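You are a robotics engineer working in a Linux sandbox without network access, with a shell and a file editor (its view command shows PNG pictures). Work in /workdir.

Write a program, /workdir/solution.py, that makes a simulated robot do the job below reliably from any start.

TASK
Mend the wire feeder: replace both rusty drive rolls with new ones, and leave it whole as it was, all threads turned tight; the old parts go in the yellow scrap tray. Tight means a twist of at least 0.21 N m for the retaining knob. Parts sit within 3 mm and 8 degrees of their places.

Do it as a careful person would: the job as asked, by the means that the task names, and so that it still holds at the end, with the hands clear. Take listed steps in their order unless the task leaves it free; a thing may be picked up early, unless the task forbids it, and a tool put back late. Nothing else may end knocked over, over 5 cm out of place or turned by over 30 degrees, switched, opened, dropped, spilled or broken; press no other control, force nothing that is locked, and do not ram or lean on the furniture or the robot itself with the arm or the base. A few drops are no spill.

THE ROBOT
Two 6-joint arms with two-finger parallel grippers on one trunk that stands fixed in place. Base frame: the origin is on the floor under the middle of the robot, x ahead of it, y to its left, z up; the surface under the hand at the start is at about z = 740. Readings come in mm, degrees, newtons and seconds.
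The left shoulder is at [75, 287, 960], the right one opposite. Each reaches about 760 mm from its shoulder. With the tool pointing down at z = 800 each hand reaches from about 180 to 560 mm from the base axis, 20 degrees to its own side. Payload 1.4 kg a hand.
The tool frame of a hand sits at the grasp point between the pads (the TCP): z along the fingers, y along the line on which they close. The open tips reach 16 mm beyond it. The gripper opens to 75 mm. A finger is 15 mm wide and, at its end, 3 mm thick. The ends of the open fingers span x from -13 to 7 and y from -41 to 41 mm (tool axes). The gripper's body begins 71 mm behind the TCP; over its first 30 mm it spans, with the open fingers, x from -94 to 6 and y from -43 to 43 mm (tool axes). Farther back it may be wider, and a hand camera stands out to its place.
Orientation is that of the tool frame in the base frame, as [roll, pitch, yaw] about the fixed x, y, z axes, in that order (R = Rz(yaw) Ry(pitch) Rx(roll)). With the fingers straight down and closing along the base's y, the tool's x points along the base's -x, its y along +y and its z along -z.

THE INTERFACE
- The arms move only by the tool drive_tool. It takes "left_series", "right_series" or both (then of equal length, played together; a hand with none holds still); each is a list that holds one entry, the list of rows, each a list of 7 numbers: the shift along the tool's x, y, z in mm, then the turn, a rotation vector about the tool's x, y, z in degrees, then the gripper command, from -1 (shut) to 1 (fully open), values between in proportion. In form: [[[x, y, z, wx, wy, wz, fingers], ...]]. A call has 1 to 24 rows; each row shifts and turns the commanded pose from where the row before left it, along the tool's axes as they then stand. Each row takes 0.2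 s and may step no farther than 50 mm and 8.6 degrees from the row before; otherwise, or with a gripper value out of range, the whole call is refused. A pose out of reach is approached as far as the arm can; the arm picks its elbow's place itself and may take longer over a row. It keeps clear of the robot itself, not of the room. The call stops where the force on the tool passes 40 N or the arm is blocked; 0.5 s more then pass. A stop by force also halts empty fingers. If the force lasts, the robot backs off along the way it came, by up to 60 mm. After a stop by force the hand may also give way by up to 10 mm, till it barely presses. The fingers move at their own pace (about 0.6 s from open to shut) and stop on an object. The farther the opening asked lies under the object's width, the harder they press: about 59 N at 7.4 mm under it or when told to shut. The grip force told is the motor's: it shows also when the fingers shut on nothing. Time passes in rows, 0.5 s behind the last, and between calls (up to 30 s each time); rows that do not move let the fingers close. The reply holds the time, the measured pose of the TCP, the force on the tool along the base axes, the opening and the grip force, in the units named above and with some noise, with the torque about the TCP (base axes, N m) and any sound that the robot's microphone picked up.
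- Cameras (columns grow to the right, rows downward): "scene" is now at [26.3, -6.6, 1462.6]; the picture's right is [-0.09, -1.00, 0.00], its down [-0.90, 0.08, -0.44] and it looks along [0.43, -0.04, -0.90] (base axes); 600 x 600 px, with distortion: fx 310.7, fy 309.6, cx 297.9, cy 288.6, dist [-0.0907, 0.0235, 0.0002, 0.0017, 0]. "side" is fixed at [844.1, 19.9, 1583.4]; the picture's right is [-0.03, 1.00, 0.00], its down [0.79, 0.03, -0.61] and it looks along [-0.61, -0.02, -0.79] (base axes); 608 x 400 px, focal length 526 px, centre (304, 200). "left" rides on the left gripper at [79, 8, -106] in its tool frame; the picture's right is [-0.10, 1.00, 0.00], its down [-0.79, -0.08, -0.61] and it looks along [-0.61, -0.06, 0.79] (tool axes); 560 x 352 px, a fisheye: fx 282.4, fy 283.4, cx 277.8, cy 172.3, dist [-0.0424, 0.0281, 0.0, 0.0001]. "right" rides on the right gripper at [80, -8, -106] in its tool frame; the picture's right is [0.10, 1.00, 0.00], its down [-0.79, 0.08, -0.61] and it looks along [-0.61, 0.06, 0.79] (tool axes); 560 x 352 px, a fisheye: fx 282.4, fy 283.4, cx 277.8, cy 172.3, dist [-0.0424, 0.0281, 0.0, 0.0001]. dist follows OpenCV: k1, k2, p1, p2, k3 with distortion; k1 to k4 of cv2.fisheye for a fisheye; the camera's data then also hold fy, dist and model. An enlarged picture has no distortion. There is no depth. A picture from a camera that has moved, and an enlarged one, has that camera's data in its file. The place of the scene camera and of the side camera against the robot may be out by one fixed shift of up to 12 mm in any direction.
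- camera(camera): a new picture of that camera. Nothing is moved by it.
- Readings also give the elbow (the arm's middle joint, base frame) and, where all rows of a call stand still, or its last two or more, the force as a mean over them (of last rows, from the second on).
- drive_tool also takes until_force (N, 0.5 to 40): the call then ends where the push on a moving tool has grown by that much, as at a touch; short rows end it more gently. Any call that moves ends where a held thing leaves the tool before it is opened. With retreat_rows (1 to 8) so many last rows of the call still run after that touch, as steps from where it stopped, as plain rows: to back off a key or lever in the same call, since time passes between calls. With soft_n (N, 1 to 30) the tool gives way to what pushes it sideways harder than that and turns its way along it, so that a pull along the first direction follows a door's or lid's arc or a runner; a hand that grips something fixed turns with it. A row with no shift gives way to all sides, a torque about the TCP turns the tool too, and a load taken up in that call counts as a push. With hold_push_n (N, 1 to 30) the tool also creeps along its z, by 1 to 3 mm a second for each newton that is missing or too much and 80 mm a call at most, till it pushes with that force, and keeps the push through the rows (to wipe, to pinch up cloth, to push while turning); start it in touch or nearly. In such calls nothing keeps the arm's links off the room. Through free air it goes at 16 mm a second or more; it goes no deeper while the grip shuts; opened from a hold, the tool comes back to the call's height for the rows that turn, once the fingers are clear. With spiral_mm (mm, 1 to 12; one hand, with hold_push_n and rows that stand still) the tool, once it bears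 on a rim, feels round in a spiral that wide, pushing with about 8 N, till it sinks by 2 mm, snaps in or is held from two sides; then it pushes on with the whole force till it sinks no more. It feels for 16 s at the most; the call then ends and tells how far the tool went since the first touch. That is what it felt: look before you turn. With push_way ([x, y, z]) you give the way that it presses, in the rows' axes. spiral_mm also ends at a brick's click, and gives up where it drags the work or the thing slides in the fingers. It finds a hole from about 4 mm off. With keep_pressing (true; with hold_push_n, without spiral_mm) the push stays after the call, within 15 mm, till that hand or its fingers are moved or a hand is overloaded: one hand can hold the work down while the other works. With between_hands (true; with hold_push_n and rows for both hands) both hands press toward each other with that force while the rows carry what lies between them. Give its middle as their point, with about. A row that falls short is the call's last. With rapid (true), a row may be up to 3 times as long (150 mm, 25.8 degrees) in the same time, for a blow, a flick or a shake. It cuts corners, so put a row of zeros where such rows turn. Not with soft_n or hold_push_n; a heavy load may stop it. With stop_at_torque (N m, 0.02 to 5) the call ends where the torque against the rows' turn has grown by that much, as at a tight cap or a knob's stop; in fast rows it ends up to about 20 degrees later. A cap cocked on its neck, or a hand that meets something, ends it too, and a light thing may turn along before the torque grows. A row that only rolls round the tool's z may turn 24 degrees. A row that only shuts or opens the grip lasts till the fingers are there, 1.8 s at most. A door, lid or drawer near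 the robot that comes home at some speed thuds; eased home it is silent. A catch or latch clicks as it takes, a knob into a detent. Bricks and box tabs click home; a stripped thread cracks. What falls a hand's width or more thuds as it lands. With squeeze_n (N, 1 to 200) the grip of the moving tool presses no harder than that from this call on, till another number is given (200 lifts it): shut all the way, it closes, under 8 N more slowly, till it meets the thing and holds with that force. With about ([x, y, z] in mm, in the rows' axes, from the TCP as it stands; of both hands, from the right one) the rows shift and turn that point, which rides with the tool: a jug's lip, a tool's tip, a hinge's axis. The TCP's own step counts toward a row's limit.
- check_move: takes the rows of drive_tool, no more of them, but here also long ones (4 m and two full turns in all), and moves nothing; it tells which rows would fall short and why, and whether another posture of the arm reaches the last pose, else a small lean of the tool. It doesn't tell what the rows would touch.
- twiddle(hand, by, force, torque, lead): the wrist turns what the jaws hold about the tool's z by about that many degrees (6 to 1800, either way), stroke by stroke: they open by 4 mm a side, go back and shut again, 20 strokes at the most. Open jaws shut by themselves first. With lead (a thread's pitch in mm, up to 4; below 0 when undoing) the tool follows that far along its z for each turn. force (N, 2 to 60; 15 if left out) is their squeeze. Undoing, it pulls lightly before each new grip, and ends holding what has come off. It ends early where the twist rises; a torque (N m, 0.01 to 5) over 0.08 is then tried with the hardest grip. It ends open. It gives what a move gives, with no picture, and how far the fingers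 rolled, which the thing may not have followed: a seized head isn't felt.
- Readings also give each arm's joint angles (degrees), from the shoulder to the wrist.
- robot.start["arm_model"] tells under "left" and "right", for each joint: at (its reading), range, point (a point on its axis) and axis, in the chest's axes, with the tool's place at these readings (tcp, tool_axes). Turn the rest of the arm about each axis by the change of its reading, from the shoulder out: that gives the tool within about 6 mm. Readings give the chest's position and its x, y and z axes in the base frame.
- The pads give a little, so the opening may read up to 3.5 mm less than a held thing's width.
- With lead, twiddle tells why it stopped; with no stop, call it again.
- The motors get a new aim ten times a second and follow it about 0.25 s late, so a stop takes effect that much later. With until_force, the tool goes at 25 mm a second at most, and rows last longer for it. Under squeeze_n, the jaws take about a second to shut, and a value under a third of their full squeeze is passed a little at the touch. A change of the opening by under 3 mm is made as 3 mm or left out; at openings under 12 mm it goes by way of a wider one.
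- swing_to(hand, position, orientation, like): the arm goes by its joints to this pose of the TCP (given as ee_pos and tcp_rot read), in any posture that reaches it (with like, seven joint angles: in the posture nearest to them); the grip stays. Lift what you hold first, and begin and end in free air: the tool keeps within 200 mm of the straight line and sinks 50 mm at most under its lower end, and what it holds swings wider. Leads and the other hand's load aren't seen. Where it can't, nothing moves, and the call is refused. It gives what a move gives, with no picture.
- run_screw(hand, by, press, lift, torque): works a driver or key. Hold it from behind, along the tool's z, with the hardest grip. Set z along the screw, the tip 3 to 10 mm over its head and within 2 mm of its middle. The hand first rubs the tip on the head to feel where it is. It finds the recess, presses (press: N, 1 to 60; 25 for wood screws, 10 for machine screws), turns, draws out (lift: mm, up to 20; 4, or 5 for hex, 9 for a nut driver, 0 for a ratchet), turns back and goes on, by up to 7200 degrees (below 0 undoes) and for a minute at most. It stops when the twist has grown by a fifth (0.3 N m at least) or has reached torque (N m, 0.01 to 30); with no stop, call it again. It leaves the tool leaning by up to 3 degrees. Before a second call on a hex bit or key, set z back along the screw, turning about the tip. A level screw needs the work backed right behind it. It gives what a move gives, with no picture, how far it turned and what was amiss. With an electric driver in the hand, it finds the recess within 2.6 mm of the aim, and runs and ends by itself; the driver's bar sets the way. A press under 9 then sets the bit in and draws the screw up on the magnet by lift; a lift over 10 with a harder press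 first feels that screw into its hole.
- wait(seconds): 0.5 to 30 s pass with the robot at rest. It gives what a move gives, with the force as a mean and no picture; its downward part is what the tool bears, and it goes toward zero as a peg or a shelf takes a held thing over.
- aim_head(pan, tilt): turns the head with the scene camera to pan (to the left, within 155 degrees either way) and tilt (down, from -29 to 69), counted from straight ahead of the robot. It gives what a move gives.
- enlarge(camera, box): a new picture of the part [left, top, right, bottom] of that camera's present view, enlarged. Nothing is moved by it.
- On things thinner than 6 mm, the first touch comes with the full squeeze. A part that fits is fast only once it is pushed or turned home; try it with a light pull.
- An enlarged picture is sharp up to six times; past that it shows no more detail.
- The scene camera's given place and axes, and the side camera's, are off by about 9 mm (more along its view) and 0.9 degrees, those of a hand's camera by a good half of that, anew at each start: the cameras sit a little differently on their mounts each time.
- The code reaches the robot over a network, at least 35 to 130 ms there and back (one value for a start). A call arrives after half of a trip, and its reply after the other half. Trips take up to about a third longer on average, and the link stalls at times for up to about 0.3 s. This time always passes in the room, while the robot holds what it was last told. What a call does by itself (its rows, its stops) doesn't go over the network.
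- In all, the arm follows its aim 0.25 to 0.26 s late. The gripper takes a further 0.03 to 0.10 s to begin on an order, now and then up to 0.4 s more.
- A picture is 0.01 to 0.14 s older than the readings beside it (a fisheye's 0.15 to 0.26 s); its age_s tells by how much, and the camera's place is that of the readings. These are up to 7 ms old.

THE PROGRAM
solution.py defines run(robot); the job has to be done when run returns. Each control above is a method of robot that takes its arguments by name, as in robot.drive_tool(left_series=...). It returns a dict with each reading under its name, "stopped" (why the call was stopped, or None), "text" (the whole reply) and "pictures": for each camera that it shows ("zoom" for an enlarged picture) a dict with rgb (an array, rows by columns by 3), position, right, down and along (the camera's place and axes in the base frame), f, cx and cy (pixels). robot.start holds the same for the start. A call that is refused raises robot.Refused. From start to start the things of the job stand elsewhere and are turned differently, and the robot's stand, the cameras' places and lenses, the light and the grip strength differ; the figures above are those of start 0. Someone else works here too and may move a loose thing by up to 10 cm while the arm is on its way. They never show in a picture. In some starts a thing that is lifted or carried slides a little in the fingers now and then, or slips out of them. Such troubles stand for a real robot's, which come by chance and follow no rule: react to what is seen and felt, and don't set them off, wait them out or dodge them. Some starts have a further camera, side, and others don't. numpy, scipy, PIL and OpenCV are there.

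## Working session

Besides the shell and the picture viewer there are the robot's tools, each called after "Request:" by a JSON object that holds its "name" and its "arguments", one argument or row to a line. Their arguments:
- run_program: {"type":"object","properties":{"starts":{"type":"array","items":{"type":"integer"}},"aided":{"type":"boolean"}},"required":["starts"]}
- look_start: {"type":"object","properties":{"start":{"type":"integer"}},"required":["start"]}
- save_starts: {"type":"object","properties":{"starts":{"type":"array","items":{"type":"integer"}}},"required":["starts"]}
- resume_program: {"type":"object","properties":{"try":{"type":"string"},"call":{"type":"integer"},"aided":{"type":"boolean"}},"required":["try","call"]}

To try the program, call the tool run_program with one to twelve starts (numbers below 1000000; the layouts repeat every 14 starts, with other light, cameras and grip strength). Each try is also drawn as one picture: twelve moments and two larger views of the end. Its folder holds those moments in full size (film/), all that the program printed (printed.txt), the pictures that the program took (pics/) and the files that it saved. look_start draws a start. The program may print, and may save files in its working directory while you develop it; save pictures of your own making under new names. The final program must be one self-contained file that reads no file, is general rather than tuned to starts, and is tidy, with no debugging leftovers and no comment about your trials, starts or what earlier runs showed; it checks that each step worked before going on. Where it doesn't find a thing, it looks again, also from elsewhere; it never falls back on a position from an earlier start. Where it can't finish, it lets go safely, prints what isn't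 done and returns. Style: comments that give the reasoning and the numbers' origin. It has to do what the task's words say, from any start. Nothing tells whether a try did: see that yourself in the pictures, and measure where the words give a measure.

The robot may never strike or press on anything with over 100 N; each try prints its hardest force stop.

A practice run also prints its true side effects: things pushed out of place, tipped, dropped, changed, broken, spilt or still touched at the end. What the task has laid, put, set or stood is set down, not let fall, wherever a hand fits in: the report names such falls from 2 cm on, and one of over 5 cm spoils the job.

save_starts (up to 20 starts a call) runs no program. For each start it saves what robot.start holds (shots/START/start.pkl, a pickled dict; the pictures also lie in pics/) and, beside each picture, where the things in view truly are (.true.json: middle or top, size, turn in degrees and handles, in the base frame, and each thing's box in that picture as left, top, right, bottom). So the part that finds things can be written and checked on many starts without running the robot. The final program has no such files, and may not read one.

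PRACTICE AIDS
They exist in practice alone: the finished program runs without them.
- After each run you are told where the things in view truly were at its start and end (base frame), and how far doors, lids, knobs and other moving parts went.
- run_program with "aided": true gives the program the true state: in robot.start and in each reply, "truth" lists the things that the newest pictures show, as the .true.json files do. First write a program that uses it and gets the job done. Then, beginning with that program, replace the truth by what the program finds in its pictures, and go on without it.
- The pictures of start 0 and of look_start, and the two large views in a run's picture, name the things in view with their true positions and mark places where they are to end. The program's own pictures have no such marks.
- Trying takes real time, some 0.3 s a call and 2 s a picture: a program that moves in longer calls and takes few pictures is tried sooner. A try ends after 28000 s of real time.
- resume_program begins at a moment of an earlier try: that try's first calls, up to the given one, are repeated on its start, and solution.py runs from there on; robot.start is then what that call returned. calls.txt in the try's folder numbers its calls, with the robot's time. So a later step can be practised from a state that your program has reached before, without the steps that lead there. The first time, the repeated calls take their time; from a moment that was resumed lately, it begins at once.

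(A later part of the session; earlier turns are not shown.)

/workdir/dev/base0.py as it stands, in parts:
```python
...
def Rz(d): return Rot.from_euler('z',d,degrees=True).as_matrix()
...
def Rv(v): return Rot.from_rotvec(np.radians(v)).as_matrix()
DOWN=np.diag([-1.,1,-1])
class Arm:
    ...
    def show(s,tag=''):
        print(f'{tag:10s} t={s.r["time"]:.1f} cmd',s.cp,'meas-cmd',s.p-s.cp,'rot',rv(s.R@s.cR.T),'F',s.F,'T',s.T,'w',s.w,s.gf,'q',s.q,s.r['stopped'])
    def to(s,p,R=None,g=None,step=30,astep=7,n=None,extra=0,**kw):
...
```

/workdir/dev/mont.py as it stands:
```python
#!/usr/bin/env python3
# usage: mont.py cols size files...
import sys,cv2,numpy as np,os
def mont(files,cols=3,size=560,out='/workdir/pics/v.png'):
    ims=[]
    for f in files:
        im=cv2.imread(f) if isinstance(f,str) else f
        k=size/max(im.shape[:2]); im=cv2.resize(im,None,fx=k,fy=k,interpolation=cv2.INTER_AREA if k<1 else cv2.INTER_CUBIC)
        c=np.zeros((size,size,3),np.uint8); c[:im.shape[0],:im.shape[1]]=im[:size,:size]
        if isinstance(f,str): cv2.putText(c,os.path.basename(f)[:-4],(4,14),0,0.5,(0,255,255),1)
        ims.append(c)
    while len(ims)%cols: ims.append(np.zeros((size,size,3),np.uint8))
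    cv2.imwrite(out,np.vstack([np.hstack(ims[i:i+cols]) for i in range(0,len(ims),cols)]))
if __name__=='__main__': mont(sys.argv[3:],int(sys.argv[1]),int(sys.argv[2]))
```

View /workdir/pics/v.png

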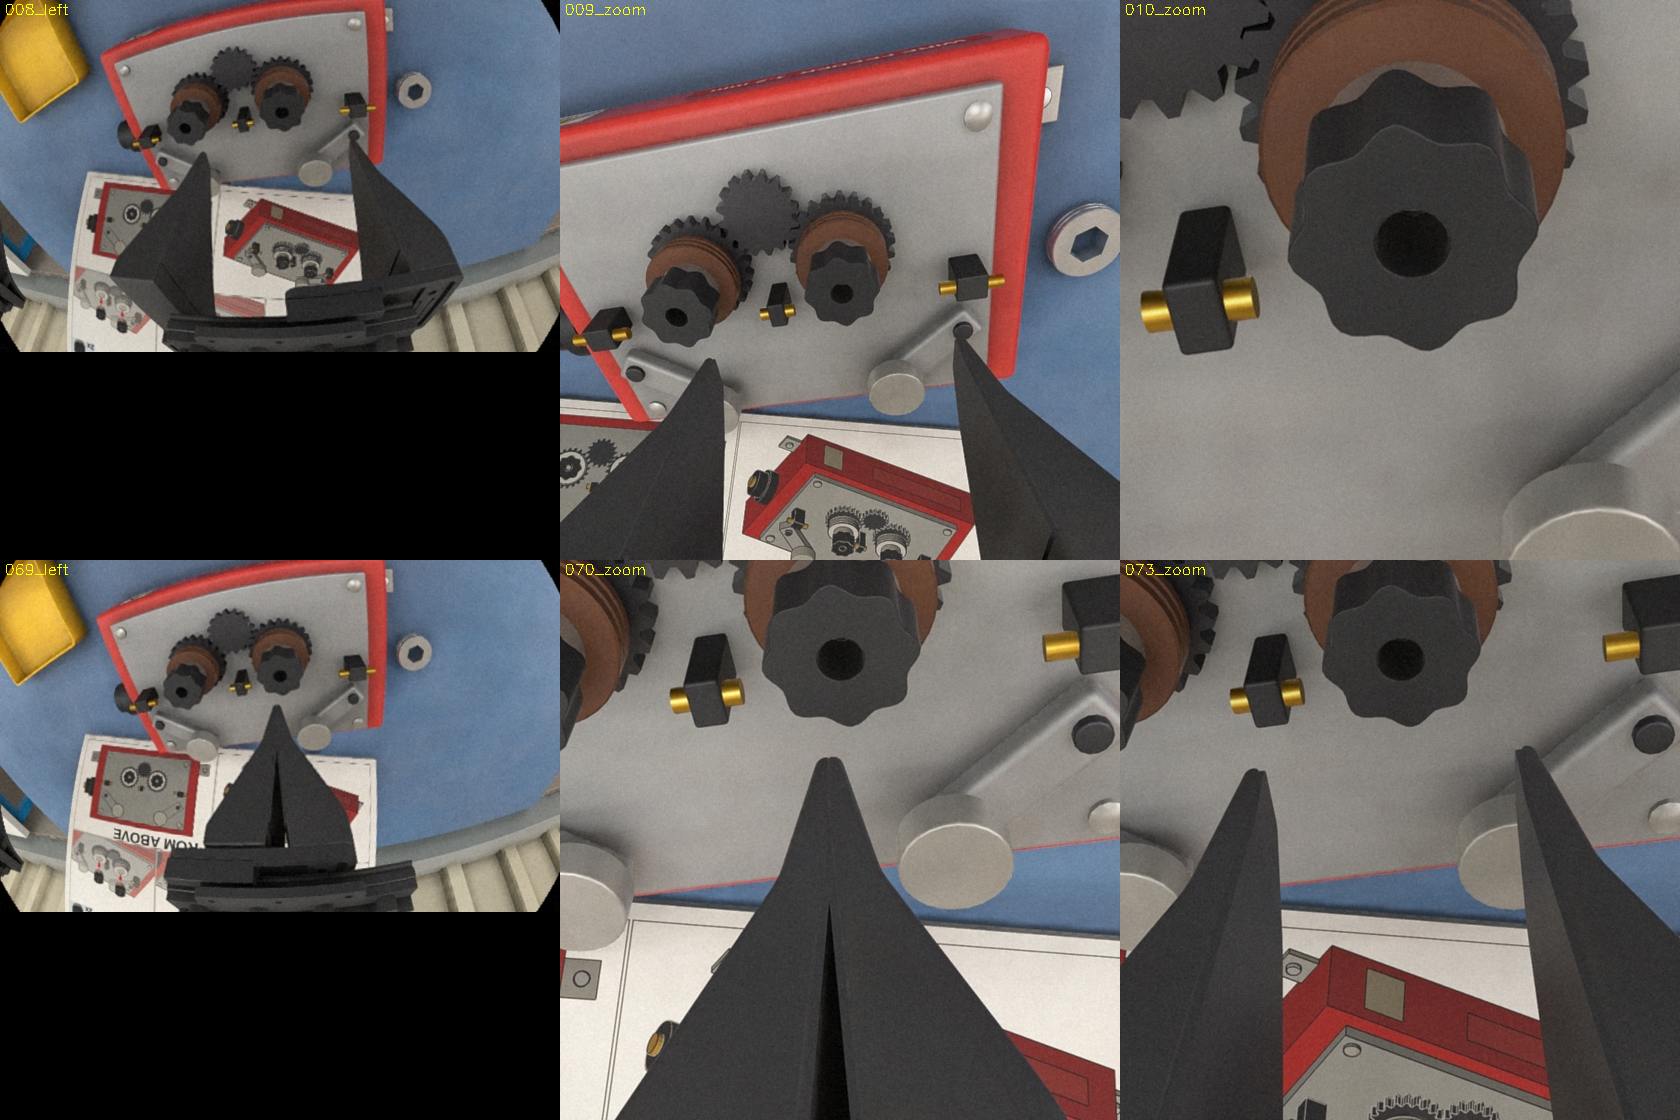

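```bash
cd /workdir; cat >> dev/base0.py <<'EOF'
LOG=[]
def snap(robot,cam,box=None,tag=''):
    r=robot.camera(camera=cam) if box is None else robot.enlarge(camera=cam,box=[int(b) for b in box])
    p=r['pictures'][cam if box is None else 'zoom']
    LOG.append(dict(tag=tag,cam=cam,box=box,pic=p,rd={k:v for k,v in r.items() if k!='pictures'}))
    return r
def dump(robot):
    pickle.dump(dict(log=LOG,start={k:v for k,v in robot.start.items() if k!='pictures'}),open('log.pkl','wb'))
def things(r,name): 
    t=r['truth']; t=t['things'] if isinstance(t,dict) else t
    return [o for o in t if o['name']==name]
EOF
cat dev/base0.py > solution.py; cat >> solution.py <<'EOF'
def run(robot):
    ks=things(robot.start,'retaining knob'); c=np.mean([k['centre'] for k in ks],0)
    print(c)
    side='left' if c[1]>=0 else 'right'; sg=1 if side=='left' else -1
    O=Arm(robot,'right' if side=='left' else 'left'); O.to([300,-sg*330,1000],DOWN)
    A=Arm(robot,side)
    poses=[([0,34,930],0,0),([0,34,885],0,0),([0,-34,885],0,0),([-40,0,900],0,0),([0,34,885],40,0),([0,34,885],-40,0),([0,-34,885],-sg*80,0),([0,0,890],0,-20),([0,0,890],-sg*40,-20),([-60,0,880],0,-35)]
    for d,yaw,tilt in poses:
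        p=np.array([c[0]+d[0],c[1]+d[1],d[2]])
        A.to([A.cp[0],A.cp[1],max(A.cp[2],930)])
        A.to([p[0],p[1],930],Rz(yaw)@Rv([0,tilt,0])@DOWN)
        A.to(p,extra=2); A.show(str((d,yaw,tilt)))
        r=snap(robot,side,[140,10,420,290],'pose'); LOG[-1]['arm']=(A.p,A.R,A.q,A.cp,A.cR)
    print(r.keys())
    A.to([c[0]-50,c[1]+sg*100,960],DOWN)
    A.to([300,sg*330,1000],DOWN)
    for g in (1,0,-1):
        A.to(A.cp,g=g,extra=3); snap(robot,side,[180,110,380,310],'fing'); LOG[-1]['w']=A.w
    from math import atan2
    r=robot.camera(camera='scene'); p=r['pictures']['scene']
    d=np.array([c[0]+20,c[1],800])-p['position']; u=p['cx']+p['f']*d@p['right']/(d@p['along']); v=p['cy']+p['f']*d@p['down']/(d@p['along'])
    snap(robot,'scene',[u-62,v-62,u+62,v+62],'scene')
    if 'side' in robot.start['pictures']:
        p=robot.start['pictures']['side']
        d=np.array([c[0]+20,c[1],800])-p['position']; u=p['cx']+p['f']*d@p['right']/(d@p['along']); v=p['cy']+p['f']*d@p['down']/(d@p['along'])
        snap(robot,'side',[u-90,v-60,u+90,v+60],'side')
    dump(robot)
EOF
```

```text
(no output)
```

Request:
{"name": "run_program", "arguments": {
  "starts": [10,0,7],
  "aided": true
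}}

```text
start 10: the program ran to its end; ended at 52 s after 52 calls; force stops 0; side effects: none; picture: runs/004_start10/film.png
truly, at the start (base frame, mm): drive roll middle [450.0, 338.0, 746.0], turned -140.0 degrees; drive roll middle [279.0, 345.0, 746.0], turned -131.0 degrees; retaining knob middle [395.0, 134.0, 835.0], turned -90.0 degrees; retaining knob middle [395.0, 66.0, 835.0], turned -90.0 degrees; rusty drive roll middle [395.0, 134.0, 817.0], turned -90.0 degrees; rusty drive roll middle [395.0, 66.0, 817.0], turned -90.0 degrees; feeder scrap top [338.0, -197.0, 744.0], turned -78.0 degrees; yellow scrap tray middle [338.0, -197.0, 755.0], turned -78.0 degrees; wire feeder leaflet middle [691.0, 195.0, 873.0], turned -94.0 degrees
truly, at the end (base frame, mm): drive roll middle [450.0, 338.0, 746.0], turned -140.0 degrees; drive roll middle [279.0, 345.0, 746.0], turned -131.0 degrees; retaining knob middle [395.0, 134.0, 835.0], turned -90.0 degrees; retaining knob middle [395.0, 66.0, 835.0], turned -90.0 degrees; rusty drive roll middle [395.0, 134.0, 817.0], turned -90.0 degrees; rusty drive roll middle [395.0, 66.0, 817.0], turned -90.0 degrees; feeder scrap top [338.0, -197.0, 744.0], turned -78.0 degrees; yellow scrap tray middle [338.0, -197.0, 755.0], turned -78.0 degrees; wire feeder leaflet middle [691.0, 195.0, 873.0], turned -94.0 degrees
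[395. 100. 835.]
([0, 34, 930], 0, 0) t=6.3 cmd [395. 134. 930.] meas-cmd [-2.   2.4  3.3] rot [ 0.1 -0.1 -0.3] F [-0.9  0.2 -0.5] T [-0.01 -0.01  0.01] w 74.9 0.1 q [23.6 31.7  0.  74.5 73.7 90.2 23.3] None
([0, 34, 885], 0, 0) t=9.3 cmd [395. 134. 885.] meas-cmd [2.  0.  5.7] rot [-0.2 -0.9 -0.3] F [-0.7  0.8  0.3] T [-0.02  0.01 -0.04] w 74.9 0.0 q [23.6 33.2  0.  81.8 64.1 90.2 23.4] None
([0, -34, 885], 0, 0) t=12.9 cmd [395.  66. 885.] meas-cmd [ 1.1 -0.5  5.8] rot [-0.4 -0.6 -0.3] F [-0.4 -0.3 -0.8] T [-0.01  0.   -0.01] w 74.9 0.1 q [31.7 40.9  0.  69.1 69.2 90.  31.4] None
([-40, 0, 900], 0, 0) t=16.1 cmd [355. 100. 900.] meas-cmd [ 0.8 -3.   4.8] rot [-0.3 -0.5 -0. ] F [-1.  -1.3  1.2] T [-0.06 -0.01  0.03] w 74.9 0.0 q [30.8 28.3  0.  86.1 64.9 90.  30.8] None
([0, 34, 885], 40, 0) t=20.1 cmd [395. 134. 885.] meas-cmd [ 0.8 -0.9  5.5] rot [-0.14 -0.77 -0.4 ] F [ 0.2 -0.3  0. ] T [0.03 0.07 0.  ] w 74.9 0.0 q [20.6 28.7  0.  88.9 61.6 90.1 60.2] None
([0, 34, 885], -40, 0) t=25.5 cmd [395. 134. 885.] meas-cmd [ 1.8 -0.6  5.4] rot [-0.42 -0.82  0.4 ] F [0.4 0.5 0.3] T [ 0.    0.   -0.02] w 74.9 0.0 q [ 27.7  33.9   0.   80.8  64.4  90.  -11.9] None
([0, -34, 885], -80, 0) t=29.8 cmd [395.  66. 885.] meas-cmd [ 0.6 -0.6  6.9] rot [-0.5 -0.6  0.3] F [-0.1 -0.3  0.2] T [0.01 0.02 0.01] w 74.9 0.0 q [ 39.   39.6   0.   71.2  68.5  90.  -40.7] None
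([0, 0, 890], 0, -20) t=35.1 cmd [395. 100. 890.] meas-cmd [-0.2 -2.4  5.7] rot [-0.56 -0.2  -0.41] F [ 0.3 -0.2  0.4] T [ 0.01 -0.01 -0.06] w 74.9 0.0 q [ 32.2  20.3   0.   99.6  42.4 100.   30.3] None
([0, 0, 890], -40, -20) t=39.4 cmd [395. 100. 890.] meas-cmd [ 0.9 -1.7  5.6] rot [-0.29 -0.93  0.14] F [ 0.1 -0.8  1. ] T [0.03 0.01 0.04] w 74.9 0.0 q [ 30.7  19.1   0.  101.6  38.6  87.1  -8.7] None
([-60, 0, 880], 0, -35) t=43.8 cmd [335. 100. 880.] meas-cmd [ 0.6 -0.4  4.4] rot [-0.41 -0.4  -0.29] F [0.1 0.1 0.2] T [-0.01  0.03  0.01] w 74.9 0.1 q [ 42.8   2.8   0.  127.5  21.9 112.8  36.9] None
dict_keys(['stopped', 'text', '1.56 times; it has an f, cx and cy of its own', 'truth', 'pictures'])

start 0: the program ran to its end; ended at 51 s after 52 calls; force stops 0; side effects: none; picture: runs/004_start0/film.png
truly, at the start (base frame, mm): drive roll middle [317.0, 221.0, 746.0], turned 124.0 degrees; drive roll middle [286.0, -4.0, 746.0], turned -72.0 degrees; retaining knob middle [395.0, 34.0, 835.0], turned -90.0 degrees; retaining knob middle [395.0, -34.0, 835.0], turned -90.0 degrees; rusty drive roll middle [395.0, 34.0, 817.0], turned -90.0 degrees; rusty drive roll middle [395.0, -34.0, 817.0], turned -90.0 degrees; feeder scrap top [374.0, -261.0, 744.0], turned -51.0 degrees; yellow scrap tray middle [374.0, -261.0, 755.0], turned -51.0 degrees; wire feeder leaflet middle [640.0, 100.0, 873.0], turned -90.0 degrees
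truly, at the end (base frame, mm): drive roll middle [317.0, 221.0, 746.0], turned 124.0 degrees; drive roll middle [286.0, -4.0, 746.0], turned -72.0 degrees; retaining knob middle [395.0, 34.0, 835.0], turned -90.0 degrees; retaining knob middle [395.0, -34.0, 835.0], turned -90.0 degrees; rusty drive roll middle [395.0, 34.0, 817.0], turned -90.0 degrees; rusty drive roll middle [395.0, -34.0, 817.0], turned -90.0 degrees; feeder scrap top [374.0, -261.0, 744.0], turned -51.0 degrees; yellow scrap tray middle [374.0, -261.0, 755.0], turned -51.0 degrees
[395.   0. 835.]
([0, 34, 930], 0, 0) t=6.1 cmd [395.  34. 930.] meas-cmd [-0.5 -2.3  1.9] rot [-0.5 -0.4  0.1] F [-1.7  1.   0.2] T [0.03 0.01 0.02] w 75.0 0.1 q [35.3 46.3  0.  50.6 82.4 89.9 35.4] None
([0, 34, 885], 0, 0) t=9.0 cmd [395.  34. 885.] meas-cmd [-1.  -2.4 -2.1] rot [-0.1  0.1  0.1] F [-0.4 -0.9 -0.4] T [0.   0.04 0.06] w 75.0 0.1 q [35.3 46.7  0.  61.2 72.2 89.9 35.4] None
([0, -34, 885], 0, 0) t=12.6 cmd [395. -34. 885.] meas-cmd [-3.7 35.8 -8.8] rot [0.4 0.7 0.1] F [ 2.  -1.   0.3] T [-0.02  0.02 -0.02] w 75.0 0.1 q [38.4 52.9  0.  51.7 76.3 89.9 38.6] None
([-40, 0, 900], 0, 0) t=15.7 cmd [355.   0. 900.] meas-cmd [-2.3 32.8 -2.7] rot [-0.4 -0.2  0.2] F [ 0.2 -0.8  0.1] T [-0.03 -0.04  0.04] w 75.0 0.0 q [38.4 36.8  0.  74.7 68.1 89.9 38.6] None
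([0, 34, 885], 40, 0) t=19.6 cmd [395.  34. 885.] meas-cmd [-2.1 32.7  2.4] rot [-0.36 -0.82 -0.3 ] F [ 0.1 -0.4  1. ] T [0.05 0.   0.  ] w 75.0 0.1 q [29.3 34.4  0.  80.7 64.  90.1 68.9] None
([0, 34, 885], -40, 0) t=24.9 cmd [395.  34. 885.] meas-cmd [ 1.8 34.6  5.1] rot [-0.61 -1.05  0.4 ] F [-0.4 -0.4 -0.3] T [0.   0.01 0.01] w 75.0 0.1 q [35.  42.   0.  67.5 69.3 90.1 -4.6] None
([0, -34, 885], -80, 0) t=29.0 cmd [395. -34. 885.] meas-cmd [-1.8 35.5 -7.2] rot [0.32 0.46 0.4 ] F [ 0.8 -1.7 -0.4] T [0.02 0.03 0.  ] w 75.0 0.2 q [ 45.   53.8   0.   49.6  77.1  89.9 -34.6] None
([0, 0, 890], 0, -20) t=34.4 cmd [395.   0. 890.] meas-cmd [-2.7 31.3  3.2] rot [-0.66 -0.4  -0.64] F [ 0.8 -0.7  0.5] T [0.   0.01 0.  ] w 75.0 0.2 q [ 40.2  28.6   0.   88.1  46.9 102.4  37.9] None
([0, 0, 890], -40, -20) t=38.6 cmd [395.   0. 890.] meas-cmd [-1.1 34.6  6.7] rot [-0.43 -0.81  0.07] F [-0.1 -0.6 -0.1] T [-0.01 -0.01  0.  ] w 75.0 0.1 q [38.5 26.3  0.  91.2 41.6 89.7 -1.4] None
([-60, 0, 880], 0, -35) t=42.9 cmd [335.   0. 880.] meas-cmd [-1.3 33.7  2.3] rot [-0.9  -0.2  -0.23] F [ 0.2  0.2 -0.2] T [-0.02  0.02  0.01] w 75.0 0.1 q [ 51.   13.1   0.  115.6  26.7 116.   45.3] None
dict_keys(['stopped', 'text', '1.56 times; it has an f, cx and cy of its own', 'truth', 'pictures'])

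start 7: the program ran to its end; ended at 55 s after 52 calls; force stops 0; side effects: none; picture: runs/004_start7/film.png
truly, at the start (base frame, mm): drive roll middle [239.0, 115.0, 746.0], turned 164.0 degrees; drive roll middle [244.0, 234.0, 746.0], turned 37.0 degrees; retaining knob middle [345.0, -16.0, 835.0], turned -90.0 degrees; retaining knob middle [345.0, -84.0, 835.0], turned -90.0 degrees; rusty drive roll middle [345.0, -16.0, 817.0], turned -90.0 degrees; rusty drive roll middle [345.0, -84.0, 817.0], turned -90.0 degrees; feeder scrap top [292.0, -318.0, 744.0], turned -62.0 degrees; yellow scrap tray middle [292.0, -318.0, 755.0], turned -62.0 degrees; wire feeder leaflet middle [593.0, 13.0, 873.0], turned -77.0 degrees
truly, at the end (base frame, mm): drive roll middle [239.0, 115.0, 746.0], turned 164.0 degrees; drive roll middle [244.0, 234.0, 746.0], turned 37.0 degrees; retaining knob middle [345.0, -16.0, 835.0], turned -90.0 degrees; retaining knob middle [345.0, -84.0, 835.0], turned -90.0 degrees; rusty drive roll middle [345.0, -16.0, 817.0], turned -90.0 degrees; rusty drive roll middle [345.0, -84.0, 817.0], turned -90.0 degrees; feeder scrap top [292.0, -318.0, 744.0], turned -62.0 degrees; yellow scrap tray middle [292.0, -318.0, 755.0], turned -62.0 degrees
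[345. -50. 835.]
([0, 34, 930], 0, 0) t=6.1 cmd [345. -16. 930.] meas-cmd [ 1.1 -1.3  1.8] rot [ 0.8 -0.3 -0.1] F [-0.9 -1.  -0.6] T [ 0.01 -0.01  0.  ] w 75.1 0.1 q [40.4 37.   0.  66.4 75.8 89.6 40.5] None
([0, 34, 885], 0, 0) t=9.3 cmd [345. -16. 885.] meas-cmd [1.3 0.8 4.8] rot [ 0.8 -0.3 -0.1] F [ 0.1  1.1 -0.1] T [ 0.02  0.02 -0.04] w 75.1 0.0 q [40.6 38.3  0.  73.9 67.1 89.6 40.7] None
([0, -34, 885], 0, 0) t=12.9 cmd [345. -84. 885.] meas-cmd [1.3 3.1 6.9] rot [ 0.8 -0.7  0.1] F [0.1 0.8 0. ] T [ 0.    0.01 -0.01] w 75.1 0.1 q [33.4 28.8  0.  88.5 61.8 89.7 33.4] None
([-40, 0, 900], 0, 0) t=16.1 cmd [305. -50. 900.] meas-cmd [-0.9  0.3  3.4] rot [0.4 0.  0.2] F [0.7 0.5 0. ] T [0.01 0.04 0.03] w 75.1 0.0 q [40.8 25.7  0.  90.4 63.6 89.7 40.6] None
([0, 34, 885], 40, 0) t=20.1 cmd [345. -16. 885.] meas-cmd [ 0.8 -0.4  4.6] rot [ 0.45 -0.54 -0.3 ] F [ 0.2 -0.2  0. ] T [ 0.02  0.02 -0.04] w 75.1 0.0 q [44.3 41.   0.  69.4 68.9 90.1  4.6] None
([0, 34, 885], -40, 0) t=25.6 cmd [345. -16. 885.] meas-cmd [0.  2.4 3.8] rot [ 0.23 -0.19  0.3 ] F [0.1 0.3 1.1] T [ 0.   -0.01  0.01] w 75.1 0.1 q [39.  32.7  0.  83.2 63.8 90.  78.7] None
([0, -34, 885], 80, 0) t=32.3 cmd [345. -84. 885.] meas-cmd [2.  0.8 5.9] rot [ 0.31 -0.56 -0.1 ] F [-0.3  0.5 -0.5] T [-0.01  0.04  0.04] w 75.1 0.0 q [ 41.5  28.4   0.   89.3  61.7  90.1 -38.4] None
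([0, 0, 890], 0, -20) t=37.7 cmd [345. -50. 890.] meas-cmd [2.1 1.3 5.6] rot [ 0.56 -0.3   0.21] F [ 0.7 -0.2  0.4] T [-0.02 -0.01  0.01] w 75.1 0.0 q [ 42.7  19.1   0.  101.1  44.2 103.1  40.8] None
([0, 0, 890], 40, -20) t=41.8 cmd [345. -50. 890.] meas-cmd [1.6 1.9 7.1] rot [ 0.36 -0.87 -0.  ] F [-0.1  0.8  1.2] T [-0.03  0.03 -0.04] w 75.1 0.2 q [ 41.5  16.8   0.  104.4  37.9  90.8   1.3] None
([-60, 0, 880], 0, -35) t=46.2 cmd [285. -50. 880.] meas-cmd [0.3 2.1 4.9] rot [ 0.33 -0.2   0.33] F [-0.3  0.1 -0.3] T [-0.02  0.    0.03] w 75.1 0.1 q [ 56.6   5.5   0.  123.6  29.3 118.4  50.8] None
dict_keys(['stopped', 'text', '1.56 times; it has an f, cx and cy of its own', 'truth', 'pictures'])
```

```bash
cd /workdir/runs; ls 004_start10; ../dev/mont.py 4 480 $(ls 004_start10/pics/*zoom.png | sed -n '2p;5p;7p;10p;11p;12p;13p;14p;15p') $(ls 004_start0/pics/*zoom.png | sed -n '10p;14p;15p')
```

```text
calls.txt
film
film.png
log.pkl
pics
printed.txt
solution.py
```

View /workdir/pics/v.png

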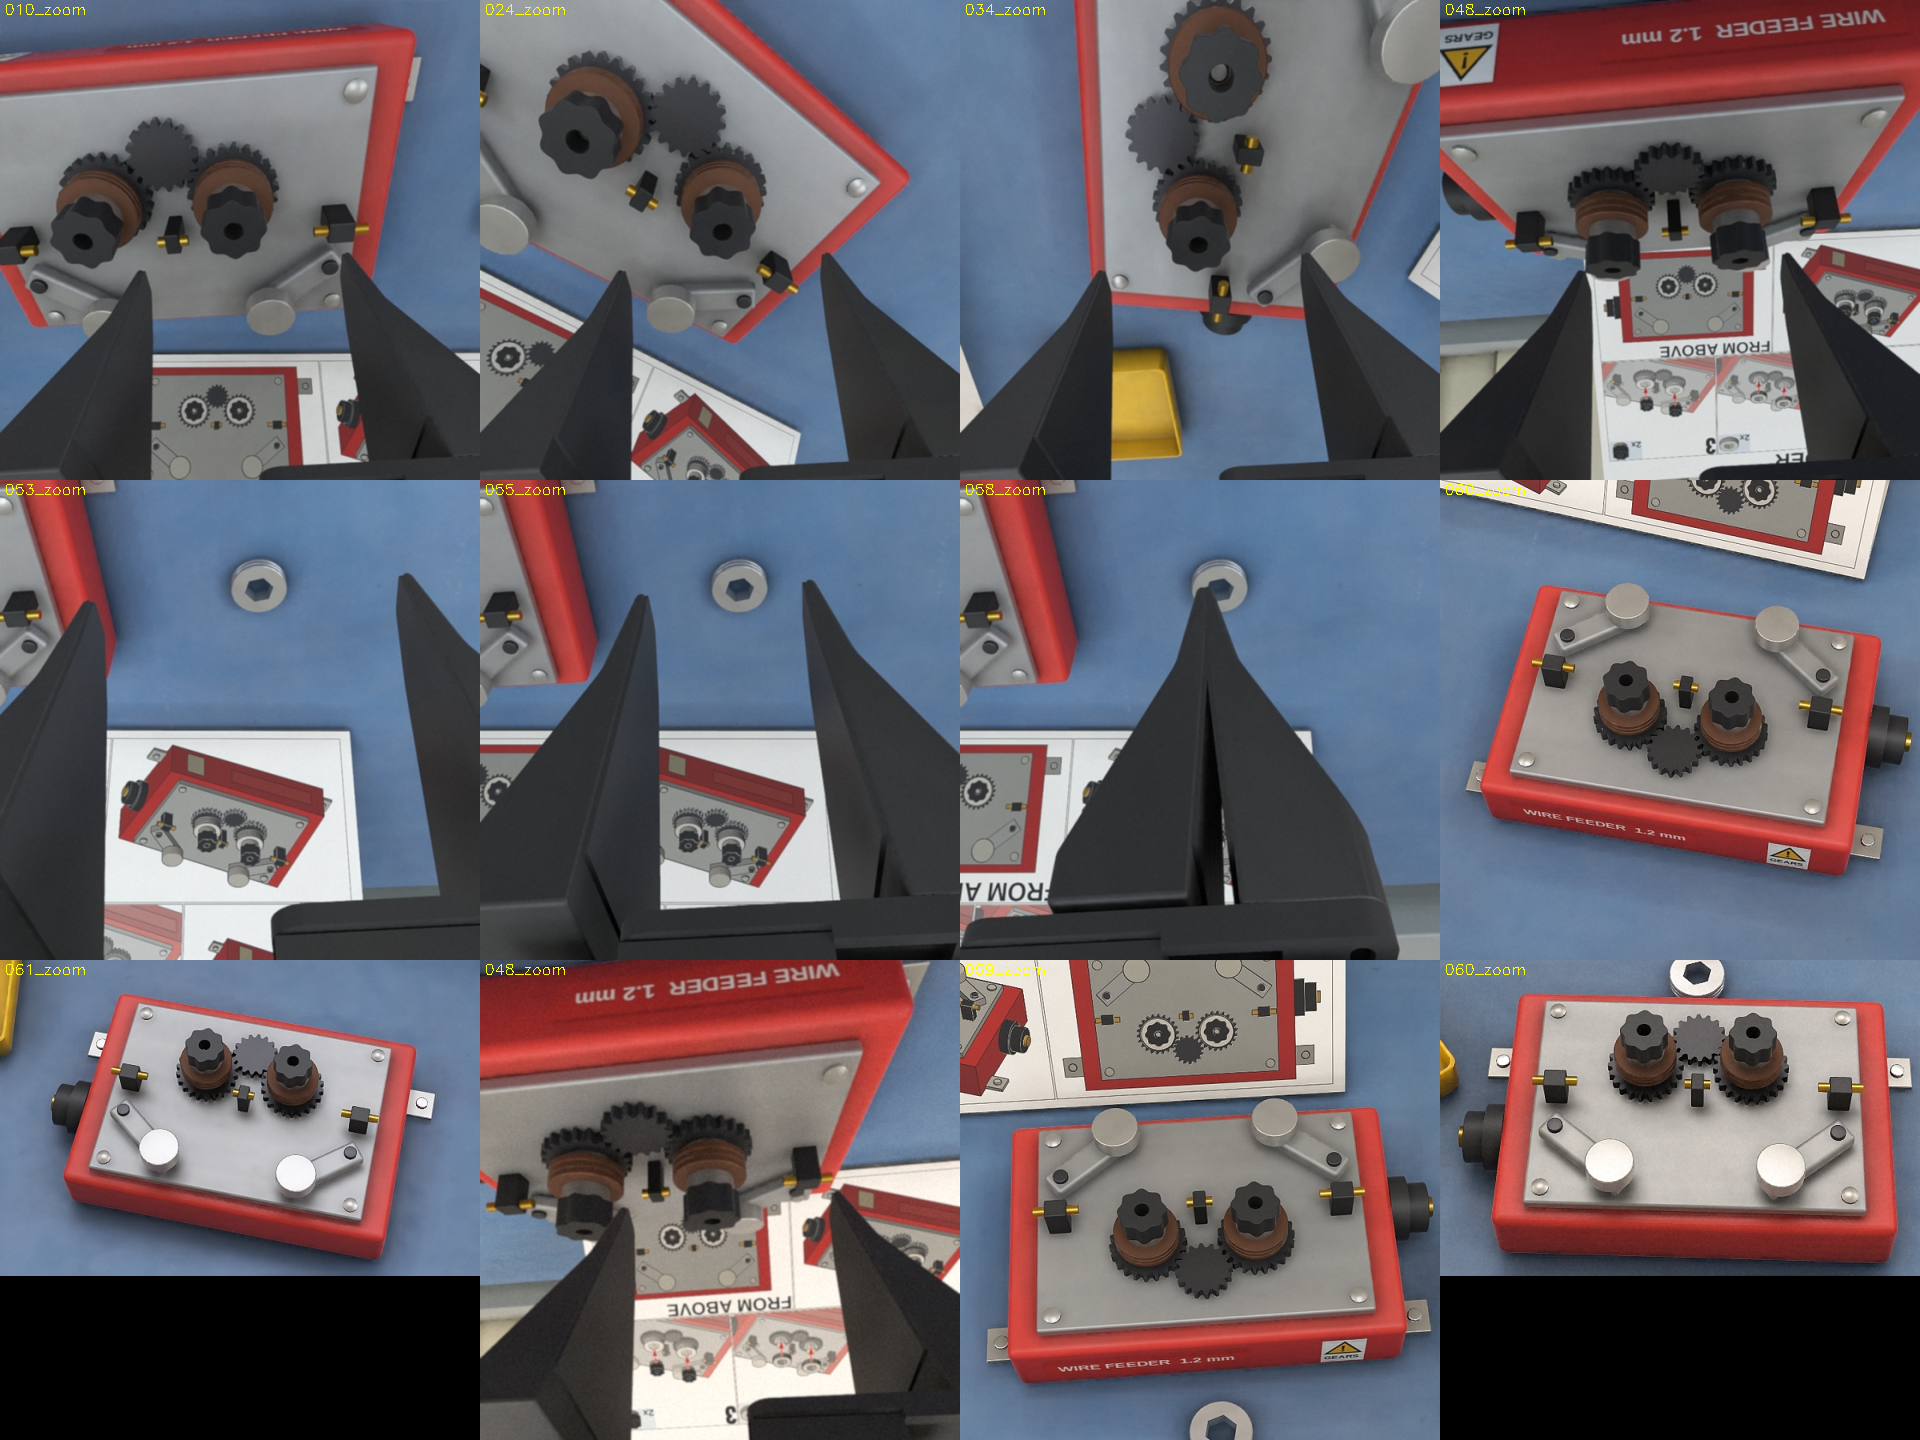

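```bash
cd /workdir; cat > dev/ba0.py <<'EOF'
import pickle,numpy as np
from scipy.optimize import least_squares
from scipy.spatial.transform import Rotation as Rot
np.set_printoptions(precision=2,suppress=True,linewidth=200)
L10=pickle.load(open('runs/004_start10/log.pkl','rb'))['log']; L0=pickle.load(open('runs/004_start0/log.pkl','rb'))['log']
V=[(L10[1],(395,100),(0,0),560,dict(kL=(233,231),kR=(83,241),pin=(161,151),sFL=(355,90),pFL=(377,66),vL=(330,267),vR=(39,278),iL=(271,316))),
(L10[4],(395,100),(480,0),560,dict(kL=(722,231),kR=(577,141),pin=(690,114),sFL=(856,187),pFL=(879,182),vL=(743,300),iL=(670,314),iR=(504,235),sBL=(720,326))),
(L10[9],(395,100),(1440,0),560,dict(kL=(1739,261),kR=(1612,270),pin=(1668,172),sFL=(1873,115),sFR=(1463,154),pFL=(1903,93))),
(L10[13],(395,100),(1440,480),600,dict(kL=(1626,680),kR=(1732,697),pin=(1673,750),sFL=(1526,760),sFR=(1812,806),sBL=(1571,602),sBR=(1839,642),iL=(1628,601),iR=(1777,623),vL=(1567,635),vR=(1823,675),pFL=(1511,770),pFR=(1824,820),pBL=(1562,589),pBR=(1854,634))),
(L10[14],(395,100),(0,960),608,dict(kL=(293,1061),kR=(204,1045),pin=(254,1055),sFL=(378,1055),sFR=(146,1013),sBL=(350,1204),sBR=(104,1157),iL=(295,1173),iR=(158,1147),vL=(350,1153),vR=(123,1110))),
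(L0[13],(395,0),(960,960),600,dict(kL=(1142,1210),kR=(1255,1202),pin=(1202,1269),sFL=(1051,1315),sFR=(1358,1295),sBL=(1052,1140),sBR=(1337,1123),iL=(1115,1126),iR=(1274,1116),vL=(1060,1177),vR=(1334,1159),pFL=(1038,1330),pFR=(1375,1308),pBL=(1040,1130),pBR=(1351,1113))),
(L0[14],(395,0),(1440,960),608,dict(kL=(1753,1032),kR=(1644,1030),pin=(1699,1039),sFL=(1842,1017),sFR=(1558,1011),sBL=(1851,1195),sBR=(1540,1187),iL=(1780,1165),iR=(1609,1161),vL=(1838,1132),vR=(1555,1126)))]
names=['pinx','pinz','sF','sB','sy','sz','pF','pB','py','pz','ix','iy','iz','vx','vy','vz']
x0=[-25,805,-40,80,90,800,-50,90,100,798,70,50,820,50,85,810]
def pts(m):
    d=dict(zip(names,m)); P=dict(kL=(0,34,847),kR=(0,-34,847),pin=(d['pinx'],0,d['pinz']))
    for s,g in (('L',1),('R',-1)):
        for e in 'FB':
            P['s'+e+s]=(d['s'+e],g*d['sy'],d['sz']); P['p'+e+s]=(d['p'+e],g*d['py'],d['pz'])
        P['i'+s]=(d['ix'],g*d['iy'],d['iz']); P['v'+s]=(d['vx'],g*d['vy'],d['vz'])
    return P
def res(x):
    P=pts(x[:16]); out=[]
    for i,(l,c,o,s,obs) in enumerate(V):
        p=l['pic']; e=x[16+6*i:22+6*i]; R=Rot.from_rotvec(np.radians(e[3:])).as_matrix()@np.array([p['right'],p['down'],p['along']]).T
        t=p['position']+e[:3]-[c[0],c[1],0]
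        for k,uv in obs.items():
            q=R.T@(np.array(P[k])-t); out+=[p['cx']+p['f']*q[0]/q[2]-(uv[0]-o[0]+.5)*s/480,p['cy']+p['f']*q[1]/q[2]-(uv[1]-o[1]+.5)*s/480]
        out+=list(e[:3]/20)+list(e[3:]/3)
    return np.array(out)
r=least_squares(res,np.r_[x0,np.zeros(6*len(V))],loss='soft_l1')
print(dict(zip(names,r.x[:16].round(1).tolist()))); print(r.x[16:].reshape(-1,6)); print(np.std(res(r.x)))
import cv2
# top-down rectified views
for i,z,nm in ((3,805,'a'),(4,805,'b')):
    l,c,o,s,obs=V[i]; p=l['pic']; e=r.x[16+6*i:22+6*i]; R=Rot.from_rotvec(np.radians(e[3:])).as_matrix()@np.array([p['right'],p['down'],p['along']]).T; t=p['position']+e[:3]-[c[0],c[1],0]
    np.save(f'/tmp/cam{nm}.npy',np.c_[R,t])
EOF
python3 dev/ba0.py
```

```text
{'pinx': -21.7, 'pinz': 803.9, 'sF': -43.1, 'sB': 84.8, 'sy': 94.9, 'sz': 799.1, 'pF': -51.6, 'pB': 95.0, 'py': 104.2, 'pz': 796.6, 'ix': 77.5, 'iy': 51.3, 'iz': 821.6, 'vx': 49.0, 'vy': 88.0, 'vz': 811.0}
[[-7.37 -2.29 -0.95  0.53 -0.13  1.9 ]
 [-0.9  -5.6   0.67  0.18  0.78  1.2 ]
 [-1.18  1.77 -4.47  0.35  1.26  0.81]
 [-1.02 -1.88  6.04 -0.28  1.3   0.69]
 [ 4.42 -1.79 -3.85  0.2  -0.36  0.17]
 [10.57 -6.98 -1.34 -0.21  0.12  0.97]
 [ 8.65 -7.03 -4.19 -0.35 -0.3  -0.28]]
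0.9200328463591305
```

```bash
cd /workdir; cat >> dev/ba0.py <<'EOF'
outs=[]
for i,z in ((0,804),(1,804),(3,804),(4,804)):
    l,c,o,s,obs=V[i]; p=l['pic']; e=r.x[16+6*i:22+6*i]; R=Rot.from_rotvec(np.radians(e[3:])).as_matrix()@np.array([p['right'],p['down'],p['along']]).T; t=p['position']+e[:3]-[c[0],c[1],0]
    k=6; yy,xx=np.meshgrid(75-np.arange(150*k)/k,40-np.arange(90*k)/k)
    q=(np.stack([xx,yy,np.full_like(xx,z)],-1)-t)@R
    u=p['cx']+p['f']*q[...,0]/q[...,2]-.5; v=p['cy']+p['f']*q[...,1]/q[...,2]-.5
    im=cv2.remap(p['rgb'][...,::-1],u.astype('f'),v.astype('f'),cv2.INTER_CUBIC)
    im=(255*(im/255.)**0.6).astype(np.uint8)
    for g in range(-70,80,10): cv2.line(im,((75-g)*k,0),((75-g)*k,8),(0,255,0)); cv2.putText(im,str(g),((75-g)*k,20),0,.4,(0,0,255))
    for g in range(-40,40,10): cv2.line(im,(0,(40-g)*k),(8,(40-g)*k),(0,255,0)); cv2.putText(im,str(g),(10,(40-g)*k),0,.4,(0,0,255))
    outs.append(im)
cv2.imwrite('pics/v.png',np.vstack([np.hstack(outs[:2]),np.hstack(outs[2:])]))
EOF
python3 dev/ba0.py >/dev/null
```

```text
(no output)
```

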